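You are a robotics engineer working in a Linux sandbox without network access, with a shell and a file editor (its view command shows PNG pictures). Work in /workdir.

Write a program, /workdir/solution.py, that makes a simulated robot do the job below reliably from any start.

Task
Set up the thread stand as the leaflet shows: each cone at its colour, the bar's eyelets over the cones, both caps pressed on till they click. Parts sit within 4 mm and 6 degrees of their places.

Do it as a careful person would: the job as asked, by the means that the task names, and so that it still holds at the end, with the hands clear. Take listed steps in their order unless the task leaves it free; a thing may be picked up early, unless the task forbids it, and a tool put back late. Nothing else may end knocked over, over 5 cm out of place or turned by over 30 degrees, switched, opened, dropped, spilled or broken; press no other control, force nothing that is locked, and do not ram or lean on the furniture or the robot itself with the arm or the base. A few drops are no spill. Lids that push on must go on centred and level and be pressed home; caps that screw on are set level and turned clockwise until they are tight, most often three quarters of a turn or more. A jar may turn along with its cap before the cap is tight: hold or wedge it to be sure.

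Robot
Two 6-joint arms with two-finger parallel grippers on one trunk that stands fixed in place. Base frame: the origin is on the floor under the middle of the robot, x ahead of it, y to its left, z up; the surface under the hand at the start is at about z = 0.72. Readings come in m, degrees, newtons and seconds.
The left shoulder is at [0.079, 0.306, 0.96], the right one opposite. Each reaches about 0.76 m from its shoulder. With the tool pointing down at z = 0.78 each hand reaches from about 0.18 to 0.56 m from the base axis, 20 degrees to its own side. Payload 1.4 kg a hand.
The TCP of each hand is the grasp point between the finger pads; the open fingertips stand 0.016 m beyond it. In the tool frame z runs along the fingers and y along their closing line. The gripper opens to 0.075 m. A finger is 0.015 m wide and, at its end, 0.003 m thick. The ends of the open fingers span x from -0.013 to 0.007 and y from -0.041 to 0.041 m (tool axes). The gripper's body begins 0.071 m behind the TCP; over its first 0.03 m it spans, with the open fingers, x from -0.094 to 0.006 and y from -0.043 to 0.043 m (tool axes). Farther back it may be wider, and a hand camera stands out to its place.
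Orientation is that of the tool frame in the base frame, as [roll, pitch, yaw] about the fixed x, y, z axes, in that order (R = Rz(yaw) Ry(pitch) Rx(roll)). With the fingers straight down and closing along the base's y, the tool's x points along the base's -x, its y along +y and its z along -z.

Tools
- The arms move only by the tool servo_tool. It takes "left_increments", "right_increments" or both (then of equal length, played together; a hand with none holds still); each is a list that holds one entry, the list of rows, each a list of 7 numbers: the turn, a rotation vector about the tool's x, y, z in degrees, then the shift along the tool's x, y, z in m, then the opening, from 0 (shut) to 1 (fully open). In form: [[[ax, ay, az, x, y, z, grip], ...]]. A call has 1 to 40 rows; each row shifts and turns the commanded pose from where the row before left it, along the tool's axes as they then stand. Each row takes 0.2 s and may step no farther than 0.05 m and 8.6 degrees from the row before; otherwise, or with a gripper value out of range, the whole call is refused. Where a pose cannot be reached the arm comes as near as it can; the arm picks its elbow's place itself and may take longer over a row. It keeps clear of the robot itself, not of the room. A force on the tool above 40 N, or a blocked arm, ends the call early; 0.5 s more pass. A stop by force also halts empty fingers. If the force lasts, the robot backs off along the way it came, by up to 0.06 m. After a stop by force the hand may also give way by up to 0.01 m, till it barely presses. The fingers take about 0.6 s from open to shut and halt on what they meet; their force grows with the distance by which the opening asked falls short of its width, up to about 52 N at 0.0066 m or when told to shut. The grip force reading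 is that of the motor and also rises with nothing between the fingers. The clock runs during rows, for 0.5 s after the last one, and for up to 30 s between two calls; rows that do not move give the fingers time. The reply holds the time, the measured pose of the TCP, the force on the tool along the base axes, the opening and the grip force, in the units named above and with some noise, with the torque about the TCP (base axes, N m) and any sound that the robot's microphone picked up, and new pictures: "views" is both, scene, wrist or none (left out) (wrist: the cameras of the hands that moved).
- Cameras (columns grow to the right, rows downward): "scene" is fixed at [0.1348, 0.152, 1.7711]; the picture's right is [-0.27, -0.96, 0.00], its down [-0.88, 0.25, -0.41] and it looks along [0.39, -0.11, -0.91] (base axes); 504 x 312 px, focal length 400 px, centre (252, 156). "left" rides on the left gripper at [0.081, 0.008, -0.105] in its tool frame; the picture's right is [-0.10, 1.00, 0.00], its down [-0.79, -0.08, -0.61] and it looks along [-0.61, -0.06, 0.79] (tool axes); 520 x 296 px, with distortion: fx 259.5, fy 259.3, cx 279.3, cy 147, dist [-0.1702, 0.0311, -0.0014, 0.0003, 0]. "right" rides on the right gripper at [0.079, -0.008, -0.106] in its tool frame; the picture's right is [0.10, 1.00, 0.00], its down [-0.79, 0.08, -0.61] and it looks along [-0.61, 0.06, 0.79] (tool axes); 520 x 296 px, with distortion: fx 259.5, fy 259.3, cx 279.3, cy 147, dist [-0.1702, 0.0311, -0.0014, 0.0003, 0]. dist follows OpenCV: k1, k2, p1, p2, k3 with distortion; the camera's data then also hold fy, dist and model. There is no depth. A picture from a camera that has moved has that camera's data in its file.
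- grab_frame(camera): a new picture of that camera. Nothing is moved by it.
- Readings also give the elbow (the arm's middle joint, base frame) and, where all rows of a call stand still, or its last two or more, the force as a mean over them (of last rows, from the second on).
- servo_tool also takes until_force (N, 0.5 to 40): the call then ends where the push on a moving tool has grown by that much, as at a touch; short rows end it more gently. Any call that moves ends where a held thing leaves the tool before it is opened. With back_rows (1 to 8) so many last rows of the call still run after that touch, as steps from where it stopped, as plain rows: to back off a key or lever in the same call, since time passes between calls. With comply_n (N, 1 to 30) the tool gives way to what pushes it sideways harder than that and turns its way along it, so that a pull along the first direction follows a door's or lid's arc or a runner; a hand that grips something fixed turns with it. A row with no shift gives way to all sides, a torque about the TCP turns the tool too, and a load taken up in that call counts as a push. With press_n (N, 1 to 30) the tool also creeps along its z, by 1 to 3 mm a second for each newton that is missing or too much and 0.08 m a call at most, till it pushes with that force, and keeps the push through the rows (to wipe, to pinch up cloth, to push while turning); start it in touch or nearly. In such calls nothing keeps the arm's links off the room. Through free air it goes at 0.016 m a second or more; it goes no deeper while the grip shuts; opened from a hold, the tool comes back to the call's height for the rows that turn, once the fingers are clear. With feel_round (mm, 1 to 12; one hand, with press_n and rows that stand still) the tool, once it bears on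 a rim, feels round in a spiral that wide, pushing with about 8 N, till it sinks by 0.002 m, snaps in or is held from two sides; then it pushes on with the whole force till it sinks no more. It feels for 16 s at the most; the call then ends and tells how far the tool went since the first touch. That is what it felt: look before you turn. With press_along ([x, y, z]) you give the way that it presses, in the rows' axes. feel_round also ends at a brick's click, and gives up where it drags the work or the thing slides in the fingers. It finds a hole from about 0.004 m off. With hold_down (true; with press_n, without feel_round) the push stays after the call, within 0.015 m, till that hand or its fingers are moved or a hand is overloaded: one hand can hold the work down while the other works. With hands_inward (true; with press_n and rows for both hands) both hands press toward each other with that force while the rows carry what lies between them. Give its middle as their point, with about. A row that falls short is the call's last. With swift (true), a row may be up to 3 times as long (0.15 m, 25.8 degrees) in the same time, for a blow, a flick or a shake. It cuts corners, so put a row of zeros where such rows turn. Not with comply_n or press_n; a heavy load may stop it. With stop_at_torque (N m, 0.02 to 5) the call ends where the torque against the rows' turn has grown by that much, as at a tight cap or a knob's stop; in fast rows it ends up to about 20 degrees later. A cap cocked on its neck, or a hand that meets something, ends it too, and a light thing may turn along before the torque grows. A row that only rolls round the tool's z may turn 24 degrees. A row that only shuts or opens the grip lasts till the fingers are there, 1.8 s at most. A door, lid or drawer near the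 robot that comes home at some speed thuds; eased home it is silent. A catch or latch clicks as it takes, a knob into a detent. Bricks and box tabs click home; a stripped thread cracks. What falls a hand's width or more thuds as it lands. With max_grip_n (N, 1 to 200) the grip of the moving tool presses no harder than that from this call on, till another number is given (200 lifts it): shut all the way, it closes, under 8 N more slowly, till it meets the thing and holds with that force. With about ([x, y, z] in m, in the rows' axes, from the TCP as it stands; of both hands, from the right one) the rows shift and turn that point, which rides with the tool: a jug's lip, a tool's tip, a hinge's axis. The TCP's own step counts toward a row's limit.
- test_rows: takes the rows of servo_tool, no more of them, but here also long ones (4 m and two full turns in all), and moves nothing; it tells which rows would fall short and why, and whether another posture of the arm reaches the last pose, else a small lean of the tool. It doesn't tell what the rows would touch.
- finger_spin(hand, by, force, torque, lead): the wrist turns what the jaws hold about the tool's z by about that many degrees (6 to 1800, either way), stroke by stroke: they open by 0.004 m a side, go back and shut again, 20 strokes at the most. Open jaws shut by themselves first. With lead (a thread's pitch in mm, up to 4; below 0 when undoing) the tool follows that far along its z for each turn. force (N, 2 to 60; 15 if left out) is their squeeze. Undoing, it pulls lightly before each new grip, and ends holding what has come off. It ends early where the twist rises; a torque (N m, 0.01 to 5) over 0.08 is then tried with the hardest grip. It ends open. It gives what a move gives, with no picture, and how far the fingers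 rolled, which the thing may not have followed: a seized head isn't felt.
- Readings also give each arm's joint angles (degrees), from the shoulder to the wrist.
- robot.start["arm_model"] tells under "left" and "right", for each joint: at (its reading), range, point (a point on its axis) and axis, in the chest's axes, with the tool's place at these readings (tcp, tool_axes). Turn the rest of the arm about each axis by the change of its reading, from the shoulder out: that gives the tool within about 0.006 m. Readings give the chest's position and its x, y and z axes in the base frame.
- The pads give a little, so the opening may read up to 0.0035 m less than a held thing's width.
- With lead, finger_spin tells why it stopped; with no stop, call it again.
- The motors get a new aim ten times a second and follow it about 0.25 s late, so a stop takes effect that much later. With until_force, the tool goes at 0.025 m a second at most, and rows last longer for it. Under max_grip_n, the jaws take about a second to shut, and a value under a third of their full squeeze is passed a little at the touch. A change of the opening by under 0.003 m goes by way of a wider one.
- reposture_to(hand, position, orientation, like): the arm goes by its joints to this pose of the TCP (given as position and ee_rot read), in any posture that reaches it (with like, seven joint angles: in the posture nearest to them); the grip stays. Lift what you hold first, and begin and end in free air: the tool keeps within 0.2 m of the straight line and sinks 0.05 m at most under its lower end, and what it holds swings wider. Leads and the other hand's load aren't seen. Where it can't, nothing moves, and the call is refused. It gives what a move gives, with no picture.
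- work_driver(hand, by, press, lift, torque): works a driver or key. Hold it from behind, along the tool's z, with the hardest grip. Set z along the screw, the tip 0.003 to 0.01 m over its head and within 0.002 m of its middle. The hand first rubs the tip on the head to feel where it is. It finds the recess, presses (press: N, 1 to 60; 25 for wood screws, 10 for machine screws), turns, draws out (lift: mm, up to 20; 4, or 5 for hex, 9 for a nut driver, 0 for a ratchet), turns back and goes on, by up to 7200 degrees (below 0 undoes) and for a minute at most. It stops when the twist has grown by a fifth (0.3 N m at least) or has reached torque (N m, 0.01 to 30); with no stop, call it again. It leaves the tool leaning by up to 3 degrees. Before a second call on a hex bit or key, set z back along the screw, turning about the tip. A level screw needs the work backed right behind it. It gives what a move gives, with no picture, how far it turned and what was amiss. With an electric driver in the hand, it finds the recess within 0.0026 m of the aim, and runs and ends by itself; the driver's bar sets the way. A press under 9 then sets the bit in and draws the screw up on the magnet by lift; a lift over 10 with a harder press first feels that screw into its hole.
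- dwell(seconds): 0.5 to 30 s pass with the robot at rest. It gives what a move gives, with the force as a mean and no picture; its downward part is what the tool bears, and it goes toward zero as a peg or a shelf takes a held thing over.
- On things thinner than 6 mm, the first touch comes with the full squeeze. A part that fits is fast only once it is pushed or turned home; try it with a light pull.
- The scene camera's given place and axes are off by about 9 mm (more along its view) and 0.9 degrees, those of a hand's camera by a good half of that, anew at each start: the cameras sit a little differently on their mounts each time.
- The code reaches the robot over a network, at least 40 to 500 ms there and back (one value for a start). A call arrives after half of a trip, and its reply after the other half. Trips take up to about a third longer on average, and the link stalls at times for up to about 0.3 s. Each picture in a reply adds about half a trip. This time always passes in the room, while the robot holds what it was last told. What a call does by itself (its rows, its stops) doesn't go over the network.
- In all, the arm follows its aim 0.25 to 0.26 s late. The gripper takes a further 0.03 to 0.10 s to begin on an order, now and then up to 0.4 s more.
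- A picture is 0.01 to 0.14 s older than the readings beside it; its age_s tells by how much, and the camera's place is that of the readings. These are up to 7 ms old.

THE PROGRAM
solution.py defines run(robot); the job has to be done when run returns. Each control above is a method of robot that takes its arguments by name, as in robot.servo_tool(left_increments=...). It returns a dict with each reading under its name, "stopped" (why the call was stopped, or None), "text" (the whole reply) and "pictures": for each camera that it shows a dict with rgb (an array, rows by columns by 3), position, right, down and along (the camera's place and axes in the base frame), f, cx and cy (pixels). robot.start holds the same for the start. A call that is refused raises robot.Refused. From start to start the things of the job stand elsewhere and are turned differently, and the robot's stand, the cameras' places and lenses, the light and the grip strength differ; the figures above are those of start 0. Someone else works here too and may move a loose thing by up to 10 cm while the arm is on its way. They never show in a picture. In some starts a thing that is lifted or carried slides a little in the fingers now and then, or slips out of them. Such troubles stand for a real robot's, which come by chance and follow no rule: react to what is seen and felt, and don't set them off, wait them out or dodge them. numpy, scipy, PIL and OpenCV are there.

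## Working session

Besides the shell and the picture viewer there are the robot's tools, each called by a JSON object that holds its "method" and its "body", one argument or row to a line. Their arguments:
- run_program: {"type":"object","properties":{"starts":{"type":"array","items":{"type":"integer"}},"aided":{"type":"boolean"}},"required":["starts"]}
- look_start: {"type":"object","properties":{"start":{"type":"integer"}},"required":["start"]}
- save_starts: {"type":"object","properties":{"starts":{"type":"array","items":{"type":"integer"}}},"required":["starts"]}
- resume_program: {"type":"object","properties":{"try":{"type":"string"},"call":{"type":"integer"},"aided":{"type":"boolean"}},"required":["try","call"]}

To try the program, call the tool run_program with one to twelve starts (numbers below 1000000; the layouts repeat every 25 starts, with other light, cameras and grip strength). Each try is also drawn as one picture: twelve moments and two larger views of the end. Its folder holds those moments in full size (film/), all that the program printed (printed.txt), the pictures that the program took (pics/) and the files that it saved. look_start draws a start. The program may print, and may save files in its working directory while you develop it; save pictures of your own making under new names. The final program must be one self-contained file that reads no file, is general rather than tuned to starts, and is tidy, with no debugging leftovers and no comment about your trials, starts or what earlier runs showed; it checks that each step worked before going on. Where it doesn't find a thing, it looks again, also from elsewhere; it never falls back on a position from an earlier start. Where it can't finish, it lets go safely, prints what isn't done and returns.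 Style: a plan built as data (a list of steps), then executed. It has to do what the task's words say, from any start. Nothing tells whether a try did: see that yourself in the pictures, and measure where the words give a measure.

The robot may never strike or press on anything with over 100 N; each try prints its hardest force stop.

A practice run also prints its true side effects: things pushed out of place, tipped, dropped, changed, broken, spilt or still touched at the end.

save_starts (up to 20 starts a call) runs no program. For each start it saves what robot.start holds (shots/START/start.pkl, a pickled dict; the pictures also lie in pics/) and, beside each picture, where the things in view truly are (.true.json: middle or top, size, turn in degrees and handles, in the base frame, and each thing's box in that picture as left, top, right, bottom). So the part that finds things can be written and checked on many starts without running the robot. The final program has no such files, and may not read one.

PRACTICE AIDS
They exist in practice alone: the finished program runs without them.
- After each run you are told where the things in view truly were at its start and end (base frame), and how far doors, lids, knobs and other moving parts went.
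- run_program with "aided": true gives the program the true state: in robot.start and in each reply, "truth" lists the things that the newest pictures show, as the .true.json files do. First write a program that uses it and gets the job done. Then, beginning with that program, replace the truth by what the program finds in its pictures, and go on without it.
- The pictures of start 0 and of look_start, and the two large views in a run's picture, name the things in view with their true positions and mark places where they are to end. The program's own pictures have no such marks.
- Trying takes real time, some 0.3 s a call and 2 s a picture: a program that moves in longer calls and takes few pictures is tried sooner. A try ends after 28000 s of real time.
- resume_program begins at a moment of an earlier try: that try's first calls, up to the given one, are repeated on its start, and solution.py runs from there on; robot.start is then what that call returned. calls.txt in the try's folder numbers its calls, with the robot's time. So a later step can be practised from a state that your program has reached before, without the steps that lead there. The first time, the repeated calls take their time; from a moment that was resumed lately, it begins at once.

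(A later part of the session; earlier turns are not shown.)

```bash
cd /workdir; cat src/c_see.py src/d_belief.py
```

```text
# ---------------------------------------------------------------- pictures

Fit = namedtuple('Fit', 'pose weight pull score count')
SWELL = 0.3  # pixels by which blur may move a whole outline out or in


def merit(fit):
    return (fit.score - 0.35) * fit.count


class Picture:
    """One picture of a hand camera. All points given to it are in the camera's own frame."""

    def __init__(self, data):
        self.rgb = data['rgb'].astype(np.float32)
        self.size = np.array(self.rgb.shape[1::-1])
        self.focal = np.array([data['f'], data.get('fy', data['f'])])
        self.centre = np.array([data['cx'], data['cy']])
        self.lens = np.array(data.get('dist', np.zeros(5)), float)
        self.masked = np.zeros(self.rgb.shape[:2], np.uint8)
        self.maps = {}
        self.tint = None

    def pixels(self, points):
        depth = np.maximum(points[..., 2], 1e-3)
        x, y = points[..., 0] / depth, points[..., 1] / depth
        k1, k2, p1, p2, k3 = self.lens
        r2 = x * x + y * y
        radial = 1 + r2 * (k1 + r2 * (k2 + r2 * k3))
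        bent = np.stack([x * radial + 2 * p1 * x * y + p2 * (r2 + 2 * x * x),
                         y * radial + 2 * p2 * x * y + p1 * (r2 + 2 * y * y)], -1)
        return np.clip(bent * self.focal + self.centre, -9999, 9999)

    def cells(self, pixels, border=3):
        """Rows and columns of the pixels, and which of them show the room."""
        ok = ((pixels > border) & (pixels < self.size - 1 - border)).all(-1)
        index = np.where(ok[..., None], pixels, 0).round().astype(int)
        return index[..., 1], index[..., 0], ok & (self.masked[index[..., 1], index[..., 0]] == 0)

    def mask_gripper(self, tool, opening):
        for corners in both_fingers(np.r_[FINGER, FINGER_ROOT], opening) + [PALM]:
            rim = np.concatenate([np.linspace(a, b, 5) for a, b in zip(corners, np.roll(corners, -1, 0))])
            cv2.fillPoly(self.masked, [self.pixels(apply(tool, rim * MM)).round().astype(np.int32)], 1)
        self.masked = cv2.dilate(self.masked, np.ones((5, 5), np.uint8))

    def outline(self, shape, pose, blockers=(), anywhere=False):
        """The shape's edge points that are in sight, with their pixels and their normals in the picture."""
        points, tangents = shape.edges(place_of(inverse(pose)))
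        seen = apply(pose, points)
        pixels = self.pixels(seen)
        ok = (seen[:, 2] > 0.02) & (self.cells(pixels)[2] | anywhere) & self.unblocked(seen, blockers)
        along = self.pixels(apply(pose, points[ok] + 1e-4 * tangents[ok])) - pixels[ok]
        return points[ok], pixels[ok], along[:, ::-1] * (-1, 1) / (norm(along, axis=1, keepdims=True) + 1e-12)

    @staticmethod
    def unblocked(points, blockers):
        free = np.ones(len(points), bool)
        for shape, pose, margin in blockers:
            back = inverse(pose)
            free &= ~shape.hides(place_of(back), apply(back, points), margin)
        return free

    def slopes(self, pose, points, normals):
        """How far the edge points move along their normals for a twist of the shape."""
        moved = self.pixels(apply(pose, points + 1e-5 * np.r_[np.zeros((1, 3)), np.eye(3)][:, None]))
        slope = ((moved[1:] - moved[0]) * normals).sum(2).T / 1e-5
        return np.c_[slope, np.cross(points, slope)]

    def steps_across(self, pixels, normals, reach):
        """The places and heights of the colour steps along each normal."""
        offsets = np.arange(-reach - 2, reach + 2.01, 0.5)
        grid = (pixels[:, None, None] + offsets[:, None, None] * normals[:, None, None]
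                + np.array([-1, 0, 1])[:, None] * (normals[:, ::-1] * (1, -1))[:, None, None])
        values = cv2.remap(self.rgb, grid.reshape(len(pixels), -1, 2).astype(np.float32), None,
                           cv2.INTER_CUBIC, borderMode=cv2.BORDER_REPLICATE)
        values = values.reshape(len(pixels), -1, 3, 3).mean(2)
        height = norm(values[:, 3:] - values[:, :-3], axis=2)
        before, here, after = height[:, :-2], height[:, 1:-1], height[:, 2:]
        peak = (here > before) & (here >= after)
        finer = 0.25 * (before - after) / np.minimum(before - 2 * here + after, -1e-6)
        return offsets[1:-4] + 0.75 + np.where(peak, finer, 0), np.where(peak, here, 0)

    def fit(self, shape, expected, doubt, blockers=(), start=None, slack=3.0):
        """Draws the shape's outline onto the picture's edges, from slack pixels off."""
        pose = expected if start is None else start
        for width in [w for w in (4.0, 2.5, 1.6) if w <= slack] + [1.1, 0.7]:
            points, pixels, normals = self.outline(shape, pose, blockers)
            if len(points) < 6:
                return Fit(pose, np.zeros((6, 6)), np.zeros(6), 0.0, 0)
            offsets, heights = self.steps_across(pixels, normals, np.ceil(2.5 * width))
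            strength = np.minimum(heights / 12, 1) ** 2 * np.sqrt(np.minimum(heights / 40, 1))
            slopes, home, step = self.slopes(pose, points, normals), to_twist(inverse(pose) @ expected), np.zeros(6)
            for _ in range(4):
                belief = strength * np.exp(-0.5 * ((offsets - (slopes @ step)[:, None]) / width) ** 2)
                total = belief.sum(1)
                trust = total / (total + 0.15)
                swelling = trust @ slopes / (trust.sum() + (width / SWELL) ** 2)
                weighted = (slopes - swelling).T * trust / width ** 2
                weight, pull = weighted @ slopes, weighted @ ((belief * offsets).sum(1) / (total + 1e-9))
                step = home + doubt @ np.linalg.solve(np.eye(6) + weight @ doubt, pull - weight @ home)
            pose = pose @ from_twist(step)
        return Fit(pose, weight, pull - weight @ step, trust.mean(), len(trust))

    def edge_map(self, blur):
        """For eight directions, how near each pixel lies to an edge across that direction."""
        if blur not in self.maps:
            smooth = cv2.GaussianBlur(self.rgb, (0, 0), 0.8)
            gx, gy = cv2.Sobel(smooth, cv2.CV_32F, 1, 0) / 8, cv2.Sobel(smooth, cv2.CV_32F, 0, 1) / 8
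            xx, xy, yy = (gx * gx).sum(2), (gx * gy).sum(2), (gy * gy).sum(2)
            strength = np.minimum(np.sqrt(xx + yy) / 10, 1) * (self.masked == 0)
            angle = 0.5 * np.arctan2(2 * xy, xx - yy)
            layers = [(strength * np.cos(angle - k * np.pi / 8) ** 8).astype(np.float32) for k in range(8)]
            self.maps[blur] = np.array([cv2.GaussianBlur(cv2.dilate(layer, np.ones((blur, blur), np.uint8)),
                                                         (0, 0), blur / 3) for layer in layers])
        return self.maps[blur]

    def edge_scores(self, shape, typical, poses, blur, blockers=()):
        """How well the outline, as it looks at a typical pose, meets edges at each of the poses."""
        points, _, normals = self.outline(shape, typical, blockers, anywhere=True)
        every = max(1, len(points) // 70)
        direction = np.round(bearing(normals[::every]) / (np.pi / 8)).astype(int) % 8
        rows, columns, ok = self.cells(self.pixels(apply(poses, points[::every])))
        return ((self.edge_map(blur)[direction, rows, columns] - 0.35) * ok).sum(1) / max(1, len(direction))

    def search(self, shape, expected, doubt, blockers=(), start=None, within=None, draws=1500, tries=3):
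        """Like fit, for a shape whose place is known too roughly for that."""
        start = expected if start is None else start
        steps = np.random.default_rng(0).multivariate_normal(np.zeros(6), doubt if within is None else within,
                                                             draws, method='eigh', check_valid='ignore')
        scores = self.edge_scores(shape, start, start @ from_twist(steps), 5, blockers)
        fits = [self.fit(shape, expected, doubt, blockers, start @ from_twist(steps[i]))
                for i in np.argsort(-scores)[:tries]]
        return max(fits, key=merit)

    def features(self):
        """Brightness and two hues for each pixel, as logarithms."""
        if 'features' not in self.maps:
            logs = np.log(cv2.GaussianBlur(self.rgb, (0, 0), 0.7) + 6)
            self.maps['features'] = logs @ np.array([[1 / 3, 1, 0.5], [1 / 3, -1, 0.5], [1 / 3, 0, -1]], np.float32)
        return self.maps['features']

    def colour_map(self, colour):
        """How much each pixel looks like the colour, measured against the table's."""
        if colour not in self.maps:
            if colour == 'vivid':
                self.maps[colour] = np.max([self.colour_map(c) for c in THREADS], 0)
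            else:
                middle, width = COLOURS[colour]
                off = np.maximum(np.abs(self.features() - self.tint - middle) / width - 1, 0)
                self.maps[colour] = np.exp(-2 * (off ** 2).sum(2))
        return self.maps[colour]

    def colour_scores(self, shape, poses, blockers=()):
        """The share of the shape's painted points that show their colour, and the share in sight."""
        scores, shares = [], []
        for colour, points in shape.probes:
            seen = apply(poses, points)
            rows, columns, ok = self.cells(self.pixels(seen))
            ok &= self.unblocked(seen.reshape(-1, 3), blockers).reshape(ok.shape)
            scores.append((self.colour_map(colour)[rows, columns] * ok).sum(-1) / np.maximum(ok.sum(-1), 1))
            shares.append(ok.mean(-1))
        return np.mean(scores, 0), np.mean(shares, 0)


# ---------------------------------------------------------------- what the robot believes

class Belief:
    """A Kalman filter over a tree of poses. Doubts are twists in each pose's own axes."""

    def __init__(self):
        self.doubt = np.zeros((0, 0))
        self.members = []

    def add(self, member, doubt):
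        member.slots = len(self.doubt) + np.arange(len(doubt))
        self.doubt = np.pad(self.doubt, (0, len(doubt)))
        self.members.append(member)
        self.loosen(member, doubt)
        return member

    def remove(self, member):
        self.members.remove(member)
        self.doubt = np.delete(np.delete(self.doubt, member.slots, 0), member.slots, 1)
        for other in self.members:
            other.slots = other.slots - len(member.slots) * (other.slots > member.slots[0])

    def loosen(self, member, doubt):
        self.doubt[np.ix_(member.slots, member.slots)] += doubt

    def fade(self, slots, keep, doubt):
        """Keeps only a share of what is known about these slots, and adds new doubt."""
        self.doubt[slots] *= keep
        self.doubt[:, slots] *= keep
        self.doubt[np.ix_(slots, slots)] += doubt

    def reset(self, thing, parent, local, doubt):
        thing.parent, thing.local = parent, local
        self.fade(thing.slots, 0, doubt)

    def slopes(self, member):
        out = np.zeros((6, len(self.doubt)))
        if member is not None:
            if member.parent is not None:
                out = adjoint(inverse(member.local)) @ self.slopes(member.parent)
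            out[:, member.slots] += member.own_slopes()
        return out

    def relative(self, origin, member):
        """The member's pose as seen from origin (None is the room), and its slopes over the state."""
        pose = member.pose if origin is None else inverse(origin.pose) @ member.pose
        return pose, self.slopes(member) - adjoint(inverse(pose)) @ self.slopes(origin)

    def doubt_between(self, origin, member):
        slopes = self.relative(origin, member)[1]
        return slopes @ self.doubt @ slopes.T

    def attach(self, thing, parent):
        """From now on the thing rides with this parent."""
        local, slopes = self.relative(parent, thing)
        change = np.eye(len(self.doubt))
        change[thing.slots] = slopes
        self.doubt = change @ self.doubt @ change.T
        thing.parent, thing.local = parent, local

    def spin(self, thing, angle):
        """Turns the frame of a round thing about its axis, which changes nothing."""
        change = np.eye(len(self.doubt))
        change[np.ix_(thing.slots, thing.slots)] = adjoint(turn(Z, -angle))
        self.doubt = change @ self.doubt @ change.T
        thing.local = thing.local @ turn(Z, angle)

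    def surprise(self, origin, member, measured, weight):
        """The squared distance, in standard deviations, of a measured pose from the expected one."""
        pose, slopes = self.relative(origin, member)
        off = to_twist(inverse(pose) @ measured)
        return off @ np.linalg.solve(np.eye(6) + weight @ slopes @ self.doubt @ slopes.T, weight @ off)

    def absorb(self, origin, member, measured, weight, pull=np.zeros(6)):
        """Takes in a measured pose of the member, with its inverse covariance."""
        total = np.zeros(len(self.doubt))
        for _ in range(4):
            pose, slopes = self.relative(origin, member)
            off = to_twist(inverse(pose) @ measured) + slopes @ total
            linked = self.doubt @ slopes.T
            gain = linked @ np.linalg.inv(np.eye(6) + weight @ slopes @ linked)
            step = gain @ (weight @ off + pull) - total
            total += step
            for other in self.members:
                other.correct(step[other.slots])
            if np.abs(step).max() < 2e-3:
                break
        self.doubt -= gain @ weight @ linked.T
        self.doubt = (self.doubt + self.doubt.T) / 2


class Thing:
    """Anything with a pose: a part, the stand, a camera."""

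    def __init__(self, kind, parent, local):
        self.kind, self.parent, self.local = kind, parent, local
        self.seat = None
        self.sightings = self.misses = self.tries = 0

    @property
    def shape(self):
        return SHAPES[self.kind]

    @property
    def pose(self):
        return self.local if self.parent is None else self.parent.pose @ self.local

    @property
    def middle(self):
        return apply(self.pose, self.shape.middle)

    @staticmethod
    def own_slopes():
        return np.eye(6)

    def correct(self, step):
        self.local = self.local @ from_twist(step)


FRICTION = np.array([0.28, 0.8, 0.6, 0.6, 0.48, 0.33]) * DEG
PLAY = np.array([3.0, 0.8, 0.5, 0.2, 1.9, 1.1]) * 1e-3
USUAL = np.array([0, 35, 60, 50, 0, 0]) * DEG
REST = np.array([8, -12, 95, 82, 0, 0]) * DEG
DRIFT = np.array([0.06, 0.07, 0.1, 0.12, 0.1, 0.1]) * DEG


class Arm:
    """One arm: its readings, and the errors that lie between them and the fingers' true pose.

    The errors are, six of each: the joints' zeros, gains, sag and play, a drift that is
    forgotten as the arm moves, the pose of the arm's root and that of the fingers.
    """

    parent = None

    def __init__(self, side, start, belief):
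        self.side, self.belief = side, belief
        model = start['arm_model'][side]
        self.root = shift(np.add(start['chest position'], (*model['point'][0][:2], model['point'][1][2])))
        self.errors = np.zeros(42)
        self.errors[18:24] = -PLAY
        widths = np.r_[[0.04] * 6, [0.008] * 6, [0.005] * 6, [0.0006] * 6, DRIFT]
        belief.add(self, np.diag(np.r_[widths ** 2, np.diag(spread(7, 1.2)), np.diag(spread(1.5, 0.4))]))
        self.slack = np.zeros(6)
        self.q = self.joints_in(start)
        self.command = self.q.copy()
        self.opening = start[side + '_opening']
        self.lead = np.array([-FRICTION, FRICTION])
        self.grip = 1.0
        self.adrift = True
        self.held = self.hold = None
        self.refresh()
        self.rest = self.true_frames(REST * (np.sign(self.root[1, 3]), 1, 1, 1, 1, 1))
        picture = start['pictures'][side]
        mount = shift(picture['position'])
        mount[:3, :3] = Rotation.from_matrix(np.c_[picture['right'], picture['down'], picture['along']]).as_matrix()
        self.camera = belief.add(Thing('camera', self, inverse(self.read_pose(start)) @ mount), spread(6, 0.6))

    def read_pose(self, reply):
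        pose = shift(reply[self.side + '_position'])
        pose[:3, :3] = Rotation.from_euler('xyz', reply[self.side + '_ee_rot'], degrees=True).as_matrix()
        return pose

    def joints_in(self, reply):
        """The joint angles, made finer than they are read by way of the tool's position."""
        q = np.radians(reply[self.side + '_joint angles'])[[0, 1, 3, 4, 5, 6]] + np.radians([0, 0, -13.77, 13.79, -90, 0])
        q = q * (-1, 1, 1, 1, -1, -1) if self.side == 'left' else q
        frames = forward(q)
        off = to_twist(inverse(self.root @ frames[6]) @ self.read_pose(reply)) * (7, 7, 7, 1, 1, 1)
        slopes = jacobian(frames) * np.c_[[7, 7, 7, 1, 1, 1]]
        return q + np.linalg.solve(slopes.T @ slopes + np.eye(6), slopes.T @ off)

    @staticmethod
    def bends(q, slack):
        return np.stack(np.broadcast_arrays(1.0, q - USUAL, weight_torques(forward(q)), slack, 1.0), -2)

    def true_frames(self, q, slack=0.0):
        bent = q + (self.bends(q, slack) * self.errors[:30].reshape(5, 6)).sum(-2)
        frames = self.root @ from_twist(self.errors[30:36]) @ forward(bent)
        frames[..., 6, :, :] = frames[..., 6, :, :] @ from_twist(self.errors[36:])
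        return frames

    def joints_for(self, pose, slack=0.0):
        """The readings at which the fingers truly stand at the pose, and how far inside their limits."""
        bent = backward(inverse(self.root @ from_twist(self.errors[30:36])) @ pose @ inverse(from_twist(self.errors[36:])))
        q = bent
        for _ in range(2):
            q = bent - (self.bends(q, slack) * self.errors[:30].reshape(5, 6)).sum(-2)
        room = np.minimum(q - LIMITS[0], LIMITS[1] - q).min(-1)
        return q, np.where(bent[..., 2] > 0, room, -1.0)

    def refresh(self):
        self.frames = self.true_frames(self.q, self.slack)
        self.pose = self.frames[6]

    def own_slopes(self):
        joints = jacobian(self.frames)
        root = adjoint(inverse(self.pose) @ self.root @ from_twist(self.errors[30:36]))
        return np.concatenate([joints * row for row in self.bends(self.q, self.slack)] + [root, np.eye(6)], 1)

    def correct(self, step):
        self.errors += step
        self.refresh()

    def follow(self, reply, commands=()):
        """Takes in the readings after these commands; tracks on which side of its play each joint lies."""
        q, motor, last = self.joints_in(reply), self.q, self.q
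        for command in commands:
            motor = np.clip(motor, command - FRICTION, command + FRICTION)
            stop = np.where(np.abs(motor - q) > 0.35 * DEG, motor, last)
            self.slack, last = np.clip(self.slack + (stop - last) / PLAY, -1, 1), stop
        self.slack = np.clip(self.slack + (q - last) / PLAY, -1, 1)
        way = norm(q - self.q)
        keep = np.exp(-(way + 0.01 * (way > 0.1 * DEG)) / 0.4)
        self.errors[24:30] *= keep
        self.belief.fade(self.slots[24:30], keep, np.diag(DRIFT ** 2) * (1 - keep ** 2))
        self.q, self.opening = q, reply[self.side + '_opening']
        self.refresh()
```

```bash
cd /workdir; cat src/e_scene.py
```

```text
# ---------------------------------------------------------------- the scene, kept up by looking

WANTED = {'pad': 4, 'holder': 4, **dict.fromkeys(CONES, 1), 'rack': 1, 'mast': 2, 'bar': 1, 'cap': 2}
FIXTURES = ('leaflet', 'walls')
MODEL_DOUBT = spread(0.2, 0.08)


def on_table(shape, pose, mm, askew=0.0):
    """The doubt about a thing that rests within so many mm of a pose, and so many degrees off the level."""
    carry = adjoint(inverse(pose) @ shift(apply(pose, shape.middle)))
    return carry @ spread(np.array([mm, mm, 0.15 + askew / 2]),
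                          np.array([0.1 + askew, 0.1 + askew, mm * MM / DEG / max(shape.size, 0.03)])) @ carry.T


class Scene:
    def __init__(self, start):
        self.belief = Belief()
        self.arms = [Arm(side, start, self.belief) for side in ('right', 'left')]
        self.base = None
        self.things = []
        self.threads = np.zeros((len(SPINDLES), len(THREADS)))
        self.astray = set()  # kinds of which one may lie anywhere and anyhow
        self.leads = {}  # for a kind that has gone missing, where it was last
        self.nooks = {}  # for a kind, the parents and poses into which one may have dropped
        for arm in self.arms:
            self.find_fingers(arm, Picture(start['pictures'][arm.side]))

    def add(self, kind, parent, local, doubt):
        self.things.append(self.belief.add(Thing(kind, parent, local), doubt))
        return self.things[-1]

    def remove(self, thing):
        for child in [other for other in self.things if other.parent is thing]:
            self.remove(child)
        self.things.remove(thing)
        self.belief.remove(thing)

    def lose(self, thing):
        """Takes out a thing that isn't where it was believed to be."""
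        if thing in self.things:
            if thing.sightings > 1:
                self.astray.add(thing.kind)
            self.leads[thing.kind] = thing.middle
            self.remove(thing)

    def loose(self, kind=None):
        return [thing for thing in self.things if thing.kind in ((kind,) if kind else WANTED)
                and thing.seat is None and not isinstance(thing.parent, Arm)]

    def count(self, kind):
        doubted = [thing for thing in self.loose(kind) if thing.misses]
        return sum(thing.kind == kind for thing in self.things) - len(doubted)

    def lacking(self):
        return [kind for kind, count in WANTED.items() if self.count(kind) < count]

    def other(self, arm):
        return self.arms[arm is self.arms[0]]

    # -------- known things

    def take(self, origin, member, fit, gate=25):
        """Feeds a fit to the filter unless it is too far from what is expected."""
        soften = np.linalg.inv(np.eye(6) + fit.weight @ MODEL_DOUBT)
        if self.belief.surprise(origin, member, fit.pose, soften @ fit.weight) > gate:
            return False
        self.belief.absorb(origin, member, fit.pose, soften @ fit.weight, soften @ fit.pull)
        return True

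    def find_fingers(self, arm, picture):
        """The fingers' outline tells where the camera sits on the hand."""
        doubt = self.belief.doubt_between(arm.camera, arm)
        fit = picture.search(fingers_shape(arm.opening), inverse(arm.camera.local), doubt, draws=4000, tries=6)
        arm.knows_camera = fit.score > 0.7 and self.take(arm.camera, arm, fit)

    def blockers(self, camera, shape=None, pose=None, without=None):
        """What may hide a shape at this pose in the camera's frame."""
        back, other = inverse(camera.pose), self.other(camera.parent)
        found = [(thing.shape, back @ thing.pose, 1.5 * MM) for thing in self.things if thing is not without]
        found.append((hand_shape(round(other.opening, 3)), back @ other.pose, 2 * MM))
        if shape is None:
            return found
        middle = apply(pose, shape.middle)

        def in_line(blocker, at, _):
            centre = apply(at, blocker.middle)
            share = np.clip(centre @ middle / (middle @ middle), 0, 1)
            return norm(centre - share * middle) < blocker.size + shape.size

        return [blocker for blocker in found if in_line(*blocker)]

    def in_sight(self, arm, eye, points):
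        """Which of the points the arm's camera would see from there."""
        back = shift(-eye) @ arm.camera.pose
        return Picture.unblocked(points - eye, [(shape, back @ pose, 0) for shape, pose, _ in self.blockers(arm.camera)])

    def track(self, picture, camera, thing, shifts):
        """Fits one known thing, which may have shifted by any of these doubts.

        True if it is there, False if it isn't, None if the picture can't tell.
        """
        shape, pose = thing.shape, inverse(camera.pose) @ thing.pose
        middle = apply(pose, shape.middle)
        if middle[2] + shape.size < 0.02 or norm(middle) > 0.62:
            return None
        blockers = self.blockers(camera, shape, pose, thing)
        points, _, normals = picture.outline(shape, pose, blockers)
        if len(points) < 14:
            return None
        slopes, share = picture.slopes(pose, points, normals), len(points) / len(shape.edges(place_of(inverse(pose)))[0])

        def match(doubt):
            blur = np.sqrt(((slopes @ doubt) * slopes).sum(1).mean())
            if blur < 1.6:
                return picture.fit(shape, pose, doubt, blockers, slack=2.5 * blur), blur
            draws = int(min(40000, 300 + 40 * blur ** 2))
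            return picture.search(shape, pose, doubt, blockers, draws=draws, tries=3 if blur < 8 else 10), blur

        doubt, shifted = self.belief.doubt_between(camera, thing), None
        fit, blur = match(doubt)
        if blur > 2.5 and share < 0.3:
            return None
        for more in shifts:
            if fit.score < 0.85:
                rival, rival_blur = match(doubt + more)
                self.note(thing, rival, rival_blur, -1)
                if rival.score > max(fit.score + 0.08, 0.66) and merit(rival) > merit(fit) + 2:
                    fit, blur, shifted = rival, rival_blur, more
        self.note(thing, fit, blur, share)
        if fit.score > (0.55 if blur < 2.5 else 0.62) and fit.count >= 12:
            if shifted is None and self.take(camera, thing, fit):
                return True
            if shifts:
                self.belief.loosen(thing, shifts[0] if shifted is None else shifted)
                if self.take(camera, thing, fit):
                    return True
        return False if share > 0.55 or (shifts and len(points) > 30) else None

    def note(self, *args):
        pass

    def see(self, arm, data, hunt=(), focus=None, shifts=()):
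        """Takes in one picture, and looks for things that lack or are of the kinds to hunt. Returns track's verdicts."""
        picture, camera = Picture(data), arm.camera
        if not arm.knows_camera:
            self.find_fingers(arm, picture)
        picture.mask_gripper(inverse(camera.local), arm.opening)
        if self.base is None and not self.find_base(picture, camera):
            return {}
        known = [thing for thing in self.things if thing.kind not in FIXTURES]
        known.sort(key=lambda thing: (thing is not self.base, bool(thing.misses), thing is focus, thing.parent is None))
        verdicts = {thing: self.track(picture, camera, thing, shifts if thing is focus else ()) for thing in known}
        seen = [thing for thing in known if verdicts[thing]]
        for thing, verdict in verdicts.items():
            if verdict:
                thing.sightings, thing.misses = thing.sightings + 1, 0
                self.belief.loosen(thing, spread(np.array([0.05, 0.05, 0.0]), 0) * (thing is not self.base))
            elif verdict is False and seen and thing not in [other.parent for other in seen]:
                thing.misses += 1
        for thing in self.loose():
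            if thing.misses > min(1, thing.sightings - 1):
                self.lose(thing)
        camera.sightings += len(seen)
        if camera.sightings and self.find_tint(picture, camera, self.base.pose):
            if verdicts[self.base]:
                self.read_labels(picture, camera)
            for kind in WANTED:
                if kind in self.lacking() or (kind in hunt and kind not in (*OBLONG, 'mast')):
                    verdicts.update(dict.fromkeys(self.find(picture, camera, kind), True))
        return verdicts

    # -------- new things

    def find_tint(self, picture, camera, base):
        """The table's colour in this picture, against which other colours are told."""
        grid = np.mgrid[-0.17:0.27:0.015, -0.47:0.38:0.015, 0:1].reshape(3, -1).T
        grid = grid[(grid[:, 0] < -0.06) | (np.abs(grid[:, 1]) > 0.23)]
        rows, columns, ok = picture.cells(picture.pixels(apply(inverse(camera.pose) @ base, grid)))
        features = picture.features()[rows[ok], columns[ok]]
        features = features[features[:, 2] > np.percentile(features[:, 2], 70) - 0.12] if len(features) else features
        if len(features) >= 20:
            picture.tint = np.median(features, 0)
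        return picture.tint is not None

    def find_base(self, picture, camera):
        guess = shift((0.5, 0.02, TABLE))
        if not self.find_tint(picture, camera, guess):
            return False
        base = self.add('base', None, guess, spread(np.array([55, 55, 0.05]), np.array([0.02, 0.02, 3])))
        expected, doubt = inverse(camera.pose) @ guess, self.belief.doubt_between(camera, base)
        steps = np.random.default_rng(1).multivariate_normal(np.zeros(6), doubt, 60000, method='eigh')
        poses = expected @ from_twist(steps)
        colour, share = picture.colour_scores(base.shape, poses)
        poses = poses[np.argsort(-colour * (share > 0.4))[:1500]]
        order = np.argsort(-picture.edge_scores(base.shape, poses[0], poses, 9))
        fit = max((picture.search(base.shape, expected, doubt, start=pose, within=doubt / 80, tries=2)
                   for pose in poses[order[:8]]), key=merit)
        if fit.score < 0.66 or fit.count < 150 or not self.take(camera, base, fit):
            self.remove(base)
            return False
        self.base = base
        self.add('leaflet', base, LEAFLET, spread(0, 0))
        self.add('walls', base, np.eye(4), spread(0, 0))
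        return True

    def read_labels(self, picture, camera):
        """Gathers votes on which colour each spindle's label has."""
        points = apply(inverse(camera.pose) @ self.base.pose, self.base.shape.probes[1][1])
        rows, columns, ok = picture.cells(picture.pixels(points))
        ok &= picture.unblocked(points, self.blockers(camera, without=self.base))
        for i, colour in enumerate(THREADS):
            self.threads[:, i] += (picture.colour_map(colour)[rows, columns] * ok).reshape(len(SPINDLES), -1).sum(1)

    def label_cones(self):
        """The cone that belongs on each spindle."""
        order = max(itertools.permutations(range(len(THREADS))),
                    key=lambda order: self.threads[range(len(order)), order].sum())
        return [CONES[i] for i in order]

    def free_spots(self, step, rim, gap, ignore=()):
        """Places on the table, this far inside its rim and this far from all things."""
        low, high = TABLE_TOP[0] + rim, TABLE_TOP[1] - rim
        spots = apply(self.base.pose, np.mgrid[low[0]:high[0]:step, low[1]:high[1]:step, 0:1].reshape(3, -1).T)
        return spots[self.distance(spots + 5 * MM * UP, ignore, within=2 * gap) > gap]

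    def plate_spots(self, step):
        """Places on the stand's plate where nothing stands."""
        low, high = self.base.shape.boxes[0]
        spots = apply(self.base.pose, np.mgrid[low[0]:high[0]:step, low[1]:high[1]:step, high[2]:1].reshape(3, -1).T)
        return spots[self.distance(spots + 9 * MM * UP) > 6 * MM]

    def guesses(self, picture, camera, kind, stance, spots):
        """Poses in this stance at which the picture shows the kind's colour, their edge scores, and groups of like ones."""
        shape, back, blockers = SHAPES[kind], inverse(camera.pose), self.blockers(camera)
        sectors = np.zeros((1, 1))
        if kind in OBLONG or lies(stance):
            colour, points = shape.probes[0]
            rows, columns, ok = picture.cells(picture.pixels(apply(back, spots + apply(stance, points.mean(0))[2] * UP)))
            spots = spots[picture.colour_map(colour)[rows, columns] * ok > 0.5]
            sectors = np.arange(0, 180 if kind in RACKS[::2] else 360, 4 if shape.size > 0.06 else 10) * DEG
            sectors = sectors.reshape(-1, 5 if shape.size > 0.06 else 3)
        tiles, found = spots[:, :2] // 0.08, [(np.zeros((0, 4, 4)), np.zeros(0), np.zeros(0))]
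        for tile, yaws in itertools.product(np.unique(tiles, axis=0), sectors):
            here = spots[(tiles == tile).all(1)]
            facing = bearing(here[0] - place_of(camera.pose))
            poses = (shift(here)[:, None] @ turn(Z, facing + yaws) @ stance).reshape(-1, 4, 4)
            colour, share = picture.colour_scores(shape, back @ poses)
            poses = poses[(colour > 0.65) & (share > 0.5)]
            if len(poses):
                scores = picture.edge_scores(shape, back @ poses[len(poses) // 2], back @ poses, 5)
                found.append((poses[scores > 0.1], scores[scores > 0.1], np.full((scores > 0.1).sum(), yaws[0])))
        poses, scores, groups = map(np.concatenate, zip(*found))
        best = np.argsort(-scores)[:4000]
        colour, share = picture.colour_scores(shape, back @ poses[best], blockers)
        best = best[(colour > 0.65) & (share > 0.5)]
        return poses[best], scores[best], groups[best] + 100 * lean(stance)

    def find(self, picture, camera, kind):
        """Looks for things of this kind that aren't known yet."""
        nooks = self.nooks.get(kind, []) + [(rack, shift(np.array(seat) * MM)) for rack in self.loose('rack')
                                            for seat in RACK_SEATS if kind == 'mast']
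        found = [self.confirm(picture, camera, kind, parent, [local], [spread(np.array([1, 1, 2]), np.array([1, 1, 0.3]))])
                 for parent, local in nooks if parent in self.things]
        astray = kind in self.astray and kind != 'rack'
        if astray or kind != 'mast':
            found += self.comb(picture, camera, kind, astray)
        return [thing for thing in found if thing]

    def comb(self, picture, camera, kind, astray):
        """Looks over the table; for a thing that is astray also over the plate, and in all its stances."""
        most, single, found = WANTED[kind] + 3, kind in OBLONG, []
        if kind == 'rack':
            kind = RACKS[max(0, WANTED['mast'] - self.count('mast'))]
        shape, spots = SHAPES[kind], self.free_spots(5 * MM, 0, 6 * MM)
        spots = np.r_[spots, self.plate_spots(5 * MM)] if astray else spots
        spots = spots[norm(spots - place_of(camera.pose), axis=1) < 0.58]
        poses, scores, groups = map(np.concatenate, zip(*[self.guesses(picture, camera, kind, stance, spots)
                                                          for stance in STANCES[kind][:None if astray else 1]]))
        middles = apply(poses, shape.middle)
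        for _ in range(most):
            if not len(scores) or scores.max() < 0.12 or (single and found):
                break
            away = norm(middles - middles[scores.argmax()], axis=1)
            near = np.flatnonzero((away < 0.012 + 0.3 * shape.size) & (scores > 0.5 * scores.max()))
            near = near[np.argsort(-scores[near])]
            rivals = poses[near[np.sort(np.unique(groups[near], return_index=True)[1])][:12 if astray else 3]]
            for askew in (0, 8) if astray else (0,):
                thing = self.confirm(picture, camera, kind, None, rivals, [on_table(shape, pose, 6, askew) for pose in rivals])
                if thing:
                    found.append(thing)
                    break
            scores[away < (0.03 if thing else 0.012)] = -1
        return found

    def confirm(self, picture, camera, kind, parent, rivals, doubts):
        """Adds a thing near the best of the rival poses if its outline and its colour are both there."""
        shape, best = SHAPES[kind], None
        view, slopes = self.belief.relative(parent, camera)
        for local, doubt in zip(rivals, doubts):
            expected = inverse(view) @ local
            blockers, carried = self.blockers(camera, shape, expected), adjoint(inverse(expected)) @ slopes
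            fit = picture.search(shape, expected, doubt + carried @ self.belief.doubt @ carried.T, blockers, draws=400)
            colour = picture.colour_scores(shape, fit.pose, blockers)[0]
            whole = len(shape.edges(place_of(inverse(fit.pose)))[0])
            apart = (self.distance(apply(camera.pose @ fit.pose, shape.probes[0][1]), [parent]) > 0).mean()
            self.note(Thing(kind, None, local), fit, -colour, fit.count / whole)
            plain = fit.count > 0.55 * whole and apart == 1 if parent is None else fit.count > 0.3 * whole and apart > 0.6
            if plain and colour > 0.65 and fit.score > (best[0].score if best else 0.68):
                best = fit, local, doubt
        if best is None:
            return None
        thing = self.add(kind, parent, *best[1:])
        if not self.take(camera, thing, best[0]):
            self.remove(thing)
            return None
        thing.sightings = 1
        if kind in RACKS:
            thing.kind = 'rack'
            for seat in RACK_SEATS[:RACKS.index(kind)]:
                self.add('mast', thing, shift(np.array(seat) * MM), spread(0.7, np.array([1, 1, 0]))).sightings = 1
        return thing

    # -------- room to move

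    def distance(self, points, ignore=(), within=0.06):
        """How far each point lies from all things; no more than within is told."""
        flat = points.reshape(-1, 3)
        least = np.full(len(flat), within)
        for thing in self.things:
            if thing not in ignore and not isinstance(thing.parent, Arm):
                local = apply(inverse(thing.pose), flat)
                near = ((local > thing.shape.low - within) & (local < thing.shape.high + within)).all(1)
                if near.any():
                    least[near] = np.minimum(least[near], thing.shape.distance(local[near]))
        return least.reshape(points.shape[:-1])

    def clearance(self, arm, q, opening, ignore=(), load=None, alone=False):
        """The least gap round the arm at these joints, with the load's points in its hand; alone, the other arm rests."""
        frames = arm.true_frames(q)
        balls, radii = arm_balls(frames, opening)
        gaps = np.minimum(self.distance(balls, ignore) - radii, over_table(balls, radii))
        own, other = arm_balls(frames)[0], arm_balls(self.other(arm).rest if alone else self.other(arm).frames)
        apart = norm(own[:, :, None] - other[0], axis=3) - other[1][:, None] - other[1]
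        least = np.minimum(gaps.min(1), apart.min((1, 2)) - 0.035)
        if load is not None:
            points = apply(frames[:, 6], load)
            least = np.minimum(least, np.minimum(self.distance(points, ignore), points[..., 2] - TABLE).min(1))
        return least


def over_table(balls, radii):
    """The balls' gaps to the table; the fingers, whose balls are points, may graze it."""
    height = balls[..., 2] - radii - TABLE
    return np.where(radii > 0, height + 2 * MM, np.where(height > 0, height + 12 * MM, 12 * MM + 12 * height))


def arm_balls(frames, opening=None):
    """Middles and radii of balls that fill the hand and the forearm; a few coarse ones if no opening is told."""
    hand = COARSE_HAND if opening is None else hand_balls(round(opening, 3))
    elbow, wrist = frames[..., 2:3, :3, 3], frames[..., 3:4, :3, 3]
    forearm = wrist + (elbow - wrist) * np.linspace(0, 1, 5)[:, None]
    return np.concatenate([apply(frames[..., 6, :, :], hand[:, :3]), forearm], -2), np.r_[hand[:, 3], [0.04] * 5]
```

```bash
cd /workdir; cat src/f_move.py src/g_plan.py
```

```text
# ---------------------------------------------------------------- moving

STIFFNESS = np.array([80.0, 80, 80, 10, 10, 10])
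WIDEST = 0.075
WEIGHTS = {**dict.fromkeys(CONES, 0.55), 'mast': 0.5, 'bar': 0.5}


class Mishap(Exception):
    """A step didn't go as planned."""


def eased(count):
    return (1 - np.cos(np.arange(1, count + 1) * np.pi / count)) / 2


def blended(a, b, shares):
    """Poses on the straight way from a to b."""
    return a @ from_twist(np.outer(shares, to_twist(inverse(a) @ b)))


def torques_for(q, point, force):
    """The joint torques for an upward force at a point of the tool frame."""
    frames = forward(q)
    push = force * frames[6, 2, :3]
    return jacobian(frames).T @ np.r_[push, np.cross(point, push)]


def sag(arm, q):
    """How far the weight of the held part bends the joints."""
    if arm.held is None:
        return 0
    return torques_for(q, apply(arm.held.local, arm.held.shape.middle), WEIGHTS.get(arm.held.kind, 0)) / STIFFNESS


class Mover:
    """Moves the arms by their joints, leading each joint by what its friction holds back."""

    def __init__(self, robot, scene):
        self.robot, self.scene = robot, scene
        self.reply = robot.start
        self.unseen = None
        self.clicked = False

    def call(self, control, **arguments):
        self.unseen = None
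        try:
            self.reply = control(**arguments)
        except self.robot.Refused as refusal:
            raise Mishap(str(refusal)) from refusal
        self.clicked |= any(sound in str(self.reply.get('heard')) for sound in ('snap', 'click'))
        return self.reply['stopped'] or ('a place is out of reach' if 'out of reach' in self.reply['text'] else None)

    def play(self, arm, commands, snap=False, **options):
        """Sends the joints through these commands, with a picture at the end if asked."""
        path = [arm.command]
        for command in commands:
            step = to_twist(inverse(forward(path[-1])[6]) @ forward(command)[6])
            count = int(max(norm(step[:3]) / 0.045, norm(step[3:]) / (7.5 * DEG))) + 1
            path += list(np.linspace(path[-1], command, count + 1)[1:])
        poses = forward(np.array(path))[:, 6]
        steps = [to_twist(step) for step in inverse(poses[:-1]) @ poses[1:]]
        rows = [[*map(float, step[3:] / DEG), *map(float, step[:3]), float(arm.grip)] for step in steps]
        for first in range(0, len(rows), 40):
            options[arm.side + '_increments'] = [rows[first:first + 40]]
            options['views'] = 'wrist' if snap and first + 40 >= len(rows) else 'none'
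            sent, stopped = path[first + 1:first + 41], self.call(self.robot.servo_tool, **options)
            arm.follow(self.reply, [] if stopped else sent)
            if stopped:
                arm.command, arm.adrift = arm.q.copy(), True
                raise Mishap(stopped)
            arm.command = sent[-1]
        self.unseen = arm if snap else None

    def anchor(self, arm):
        """Makes the pose that the arm has its commanded one, which isn't told at the start or after a stop."""
        if arm.adrift:
            self.play(arm, [arm.command])
            position, orientation, like = (self.reply[f'{arm.side}_{name}'] for name in ('position', 'ee_rot', 'joint angles'))
            with contextlib.suppress(Mishap):
                self.call(self.robot.reposture_to, hand=arm.side, position=position, orientation=orientation, like=like)
                arm.command, arm.adrift = arm.q.copy(), False
                arm.follow(self.reply)

    def look(self, arm, **interests):
        """Takes in the picture that the last move ended with, or else a new one."""
        if self.unseen is not arm:
            self.play(arm, [arm.command], snap=True)
        self.unseen = None
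        return self.scene.see(arm, self.reply['pictures'][arm.side], **interests)

    def set_grip(self, arm, opening, **options):
        arm.grip = float(np.clip(opening / WIDEST, 0, 1))
        self.play(arm, [arm.command] * 2, **options)

    def trace(self, arm, path, free, snap):
        """Follows a path of joint readings that begins where the arm is; in free air it learns the joints' lag."""
        lead, slack, last, commands = np.clip(arm.command - arm.q - sag(arm, arm.q), *(1.5 * arm.lead)), arm.slack, arm.q, []
        for q in path:
            lead = np.where(q > last, np.minimum(lead + 30 * (q - last), np.maximum(lead, arm.lead[1])),
                            np.maximum(lead + 30 * (q - last), np.minimum(lead, arm.lead[0])))
            slack, last = np.clip(slack + (q - last) / (0.04 * DEG), -1, 1), q
            commands.append(q + lead + sag(arm, q) + (slack - arm.slack) * PLAY)
        last_stretch = path[-1] - np.array([arm.q] + list(path))[-12:]
        self.play(arm, commands + commands[-1:], snap)
        if free and not arm.adrift:
            for side, way in enumerate((-1, 1)):
                steady = (np.diff(way * last_stretch, axis=0) < 1e-6).all(0) & (way * last_stretch[0] > 2 * DEG)
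                arm.lead[side] += 0.15 * steady * np.clip(arm.command - arm.q - sag(arm, arm.q) - arm.lead[side], -DEG, DEG)

    def glide(self, arm, *goals, pace=6 * MM, free=False, snap=False):
        """Takes the fingers along straight lines through the goals."""
        poses, here = [], arm.pose
        for goal in goals:
            step = to_twist(inverse(here) @ goal)
            count = int(max(norm(step[:3]) / pace, norm(step[3:]) / (pace * 4))) + 3
            poses, here = poses + list(blended(here, goal, eased(count))), goal
        path, room = arm.joints_for(np.array(poses), arm.slack)
        if room.min() < -9 * DEG:
            raise Mishap('a place is out of reach')
        self.trace(arm, path, free, snap)

    def bear(self, arm, point, force, rows=5):
        """Presses straight down at a point with so many newtons; 0 takes the push off again."""
        torques = torques_for(arm.q, apply(inverse(arm.pose), point), -1)
        command = arm.q + force * torques / STIFFNESS + FRICTION * np.tanh(20 * torques) * (force > 0)
        self.play(arm, list(np.linspace(arm.command, command, rows + 1)[1:]) + [command])

    def route(self, arm, goal, opening, ignore=()):
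        """Joint readings to pass through on a way to the goal that keeps clear of everything."""
        load = None if arm.held is None else apply(arm.held.local, arm.held.shape.hull)
        ends = np.array([arm.q, goal])
        poses = arm.true_frames(ends)[:, 6]
        end_gaps = self.scene.clearance(arm, ends, opening, ignore, load)
        vias = []
        for end, pose in zip(ends, poses):
            inward = (place_of(arm.root) - place_of(pose)) * (1, 1, 0)
            moves = [up * UP + back * inward / norm(inward)
                     for up in (0, 0.03, 0.06, 0.1, 0.15) for back in (0, 0.05, 0.1, 0.17)]
            q, room = arm.joints_for(shift(moves[1:]) @ pose)
            vias.append([tuple(end)] + [tuple(via) for via in q[room > 0]])

        @functools.cache
        def tip(q):
            return place_of(arm.true_frames(np.array(q))[6])

        @functools.cache
        def spare(a, b):
            q = np.linspace(a, b, int(max(norm(tip(a) - tip(b)) / 0.012, np.abs(np.subtract(a, b)).max() / 0.08)) + 2)
            away = norm(place_of(arm.true_frames(q)[:, 6:]) - place_of(poses), axis=2)
            need = np.minimum((end_gaps - MM + 0.25 * away).min(1), 0.016)
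            return (self.scene.clearance(arm, q, opening, ignore, load) - need).min()

        ways = [(tuple(arm.q), a, b, tuple(goal)) for a in vias[0] for b in vias[1]]
        ways.sort(key=lambda way: sum(norm(tip(a) - tip(b)) + 0.02 for a, b in zip(way, way[1:]) if a != b))
        for allowance in (0, 5 * MM, 10 * MM):
            for way in ways:
                if all(spare(way[i], way[i + 1]) > -allowance for i in (0, 2, 1)):
                    return [np.array(b) for a, b in zip(way, way[1:]) if a != b]
        raise Mishap('there is no free way')

    def travel(self, arm, goal, opening=None, ignore=(), snap=True):
        """Goes to a pose round whatever is in the way."""
        self.anchor(arm)
        q, room = arm.joints_for(goal, arm.slack)
        if room < -6 * DEG:
            raise Mishap('a place is out of reach')
        if self.scene.base is None:
            way = [q]
        else:
            way = self.route(arm, q, max(arm.opening, opening or 0), ignore)
        if opening is not None:
            arm.grip = opening / WIDEST
        path = [arm.q]
        for via in way:
            step = to_twist(inverse(forward(path[-1])[6]) @ forward(via)[6])
            count = int(max(norm(step[:3]) / 0.028, norm(step[3:]) / (4.7 * DEG))) + 3
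            path += list(path[-1] + np.outer(eased(count), via - path[-1])) + [via]
        self.trace(arm, path[1:] or path, True, snap)



# ---------------------------------------------------------------- choosing how to hold a part

# In mm: the point of the part that is gripped, where that lies in the tool frame, the width there, and how much
# lower and higher the fingers may stand. A round part has no azimuth. A less sure grip has a cost.
Grip = namedtuple('Grip', 'point tool width leeway azimuth force cost')
# A move takes a thing, whose frame is turned to the pose pick, either to its seat or to a spot on the table.
Move = namedtuple('Move', 'cost thing arm grip hold pick spot')

FINGERTIP = (1, 0, 11)
GRIPS = {
    'pad': [Grip((0, 0, 7.8), FINGERTIP, 51, (3, 0.9), None, 30, 0)],
    'holder': [Grip((0, 0, 17), (0, 0, 9), 27, (3.5, 2.5), None, 30, 0)],
    **{cone: [Grip((0, 0, 60), (-3, 0, 2), 40, (4, 4), None, 35, 0)] for cone in CONES},
    'mast': [Grip((0, 0, 148), (-2, 0, 4), 13.5, (4, 4), None, 200, 0),
             Grip((0, 0, 128), (-2, 0, 4), 13.5, (4, 4), None, 200, 0.05),
             Grip((0, 0, 145), FINGERTIP, 13.5, (3, 1.5), None, 200, 0.4)],
    'bar': [Grip((0, 0, 8.5), FINGERTIP, 22, (3, 1.5), azimuth, 200, 0) for azimuth in (90, -90)]
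    + [Grip((-31, y, 7.6), FINGERTIP, 3, (3, 1), 0, 200, 0.5) for y in (-37.5, 37.5)],
    'cap': [Grip((0, 0, 10), FINGERTIP, 19, (1.5, 1.5), None, 200, 0),
            Grip((0, 0, 7), FINGERTIP, 19, (1.5, 1.5), None, 200, 0.3)],
}
TILTS = np.arange(-175, 181, 5) * DEG
SPINS = np.add.outer((0, 180), (0, 8, -8, 16, -16, 28, -28, 42, -42, 60, -60, 80, -80)).ravel() * DEG
BACK_OFF = 0.05
FAIR_COST, RELAY_COST = 1.0, 0.4


def hold_for(grip, tilt):
    """The tool's pose in the part's frame."""
    return shift(np.array(grip.point) * MM) @ pointing((grip.azimuth or 0) * DEG, tilt) @ shift(-np.array(grip.tool) * MM)


def backed_off(tool, distance=BACK_OFF):
    """The pose from which the fingers come in."""
    way = UP - tool[..., :3, 2]
    return shift(distance * way / (norm(way, axis=-1, keepdims=True) + 1e-9)) @ tool


def gape(grip):
    """How wide the fingers open to take a part."""
    return min(WIDEST, (grip.width + 20) * MM)


@functools.cache
def hold_costs(kind, grip):
    """The cost of the grip at each tilt; endless where the part would meet the hand."""
    balls = hand_balls(round(gape(grip), 3))
    gaps = [(SHAPES[kind].distance(apply(hold, balls[:, :3])) - balls[:, 3]).min() for hold in hold_for(grip, TILTS)]
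    costs = grip.cost + 0.3 * np.minimum(np.abs(TILTS - (50 if kind == 'mast' else 25) * DEG), 2)
    return np.where(np.array(gaps) > MM, costs, np.inf)


def rate_holds(scene, arm, grip, holds, poses, rise, ignore, opening, wanted=True):
    """For each pose of a part and each wanted hold: what it costs to have the hand there, and the part's best turn."""
    poses = poses[:, None]
    if grip.azimuth is None:
        ahead = np.where(lies(poses)[..., None], -UP, (place_of(poses) - place_of(arm.root)) * (1, 1, 0))
        poses = poses @ turn(Z, bearing(np.einsum('...ji,...j->...i', poses[..., :3, :3], ahead)) + SPINS)
    tools, balls = poses[:, :, None] @ holds, hand_balls(round(opening, 3))
    able = (tools[..., 2, 2] < 0.1) & (np.abs(tools[..., 2, 1]) < 0.3) & wanted
    heights = tools[able][:, 2, :3] @ balls[:, :3].T + tools[able][:, 2, 3:]
    able[able] = over_table(heights[..., None] * UP, balls[:, 3]).min(1) > 0
    tools = tools[able]
    q, room = arm.joints_for(np.stack([tools, raised(tools, rise / 2), raised(tools, rise), backed_off(tools)], 1))
    room, gap = room.min(1), np.zeros(len(tools))
    if (room > 0).any():
        gap[room > 0] = scene.clearance(arm, q[room > 0].reshape(-1, 6), opening, ignore, alone=True).reshape(-1, 4).min(1)
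    across = np.maximum(-np.sign(arm.root[1, 3]) * q[:, 0, 0] - 35 * DEG, 0)
    cost = (np.maximum(1 - gap / 0.012, 0) + 0.4 * np.maximum(1 - room / (15 * DEG), 0) + 5 * across ** 2
            + 0.25 * norm(q[:, 0, 4:], axis=1) * (grip.azimuth is None) + 3 * np.abs(tools[:, 2, 1]) + (gap < 1.5 * MM))
    costs = np.full(able.shape, np.inf)
    costs[able] = np.where(gap > 0.2 * MM, cost, np.inf)
    return costs.min(1), poses[np.arange(len(poses))[:, None], costs.argmin(1)]


def rate_seat(scene, arm, grip, holds, seat, entry, ignore=(), wanted=True):
    wanted = wanted & (apply(holds, FINGER * MM)[..., 2].min(1) > -0.5 * MM)
    costs, poses = rate_holds(scene, arm, grip, holds, raised(seat, 8 * MM)[None], entry + 7 * MM, ignore,
                              (grip.width + 10) * MM, wanted)
    return costs[0], raised(poses[0], -8 * MM)


def lift_height(scene, thing):
    """How far a part has to rise to be clear of the table and of what it stands on or in."""
    points = apply(thing.pose, thing.shape.hull)
    for height in (0, 0.03, 0.05):
        lifted = points + height * UP
        if lifted[:, 2].min() > TABLE + 0.02 and scene.distance(lifted, [thing]).min() > 0.012:
            return height
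    return 0.08


def resting_places(scene, kind, ignore):
    """Some roomy places on the table where a part of this kind can be put down, in each of its stances."""
    shape, chosen, dice = SHAPES[kind], [], np.random.default_rng(2)
    spots = shift(scene.free_spots(0.03, 0.035, 0.02 + min(shape.size, 0.026), ignore))
    for stance in STANCES[kind]:
        if lean(stance) > 120 * DEG or (kind == 'mast' and not lies(stance)):
            continue
        yaws = np.arange(0, 360, 30 if kind in OBLONG or lies(stance) else 360) * DEG
        poses = (spots[:, None] @ turn(Z, yaws) @ stance).reshape(-1, 4, 4)
        hulls = apply(poses, shape.hull[::3])
        inside = apply(inverse(scene.base.pose), hulls)[..., :2]
        rim = np.minimum(inside - TABLE_TOP[0], TABLE_TOP[1] - inside).min((1, 2))
        room = np.minimum(scene.distance(hulls, ignore).min(1), rim + (0.03 if kind in OBLONG else 0))
        reach = np.min([norm((place_of(poses) - place_of(arm.root))[:, :2], axis=1) for arm in scene.arms], 0)
        order = np.argsort(-room + 0.2 * np.abs(reach - 0.38) + dice.uniform(0, 0.03, len(room)))
        chosen += list(poses[order[room[order] > 0.018][:16 if len(yaws) == 1 else 48]])
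    return np.reshape(chosen, (-1, 4, 4))


def best_move(scene, things, seat, entry, relayed):
    """The first move of the cheapest way that brings one of the things to the seat; if relayed, also by way of the table."""
    kind, gone = things[0].kind, things if len(things) == 1 else []
    spots = resting_places(scene, kind, gone) if relayed else np.zeros((0, 4, 4))
    ways = [(arm, grip, hold_for(grip, TILTS)) for arm in scene.arms for grip in GRIPS[kind]]
    holding = np.array([hold_costs(kind, grip) for _, grip, _ in ways])
    to_seat = holding + [rate_seat(scene, *way, seat, entry, gone, np.isfinite(costs))[0] for way, costs in zip(ways, holding)]
    at_spots, turned = map(np.array, zip(*[rate_holds(scene, *way, spots, 0.03, gone, gape(way[1]), np.isfinite(costs))
                                           for way, costs in zip(ways, holding)]))
    onward = to_seat
    for _ in range(2):
        from_spots = (at_spots + onward[:, None]).min((0, 2)) + RELAY_COST
        by_spots = holding[:, None] + at_spots + from_spots[:, None]
        onward = np.minimum(to_seat, by_spots.min(1, initial=np.inf))
    best = Move(np.inf, *[None] * 6)
    for thing, (i, (arm, grip, holds)) in itertools.product(things, enumerate(ways)):
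        costs, picks = rate_holds(scene, arm, grip, holds, thing.pose[None], lift_height(scene, thing), [thing], gape(grip),
                                  np.isfinite(onward[i]))
        costs = costs[0] + onward[i] + 0.5 * (thing.sightings < 2) + thing.misses + 0.5 * thing.tries
        k = costs.argmin()
        if costs[k] < best.cost:
            spot = turned[i, by_spots[i, :, k].argmin(), k] if onward[i, k] < to_seat[i, k] else None
            best = Move(costs[k], thing, arm, grip, holds[k], picks[0, k], spot)
    return best


def viewpoint(scene, arm, points, worth):
    """The pose from which the arm's camera sees the points best; worth rates a view's azimuth, dip and distance."""
    target = points.mean(0)
    swerve, dip, distance = (a.ravel() for a in np.meshgrid(
        np.arange(-90, 91, 10) * DEG, np.arange(15, 86, 10) * DEG, (0.18, 0.22, 0.27, 0.33, 0.4, 0.48)))
    azimuth = bearing(target - place_of(arm.root)) + swerve
    eyes = target - distance[:, None] * pointing(azimuth, np.pi / 2 - dip)[:, :3, 2]
    tools = shift(eyes) @ pointing(azimuth, 70 * DEG - dip) @ shift(-place_of(arm.camera.local))
    q, room = arm.joints_for(tools)
    values = worth(azimuth, dip, distance) * (1 - 0.1 * np.abs(swerve)) * (room > 6 * DEG)
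    best, best_value = None, 0
    for i in np.argsort(-values):
        if values[i] <= best_value:
            break
        if scene.clearance(arm, q[i:i + 1], WIDEST)[0] > 0.017:
            value = values[i] * scene.in_sight(arm, eyes[i], points).mean()
            if value > best_value:
                best, best_value = tools[i], value
    return best
```

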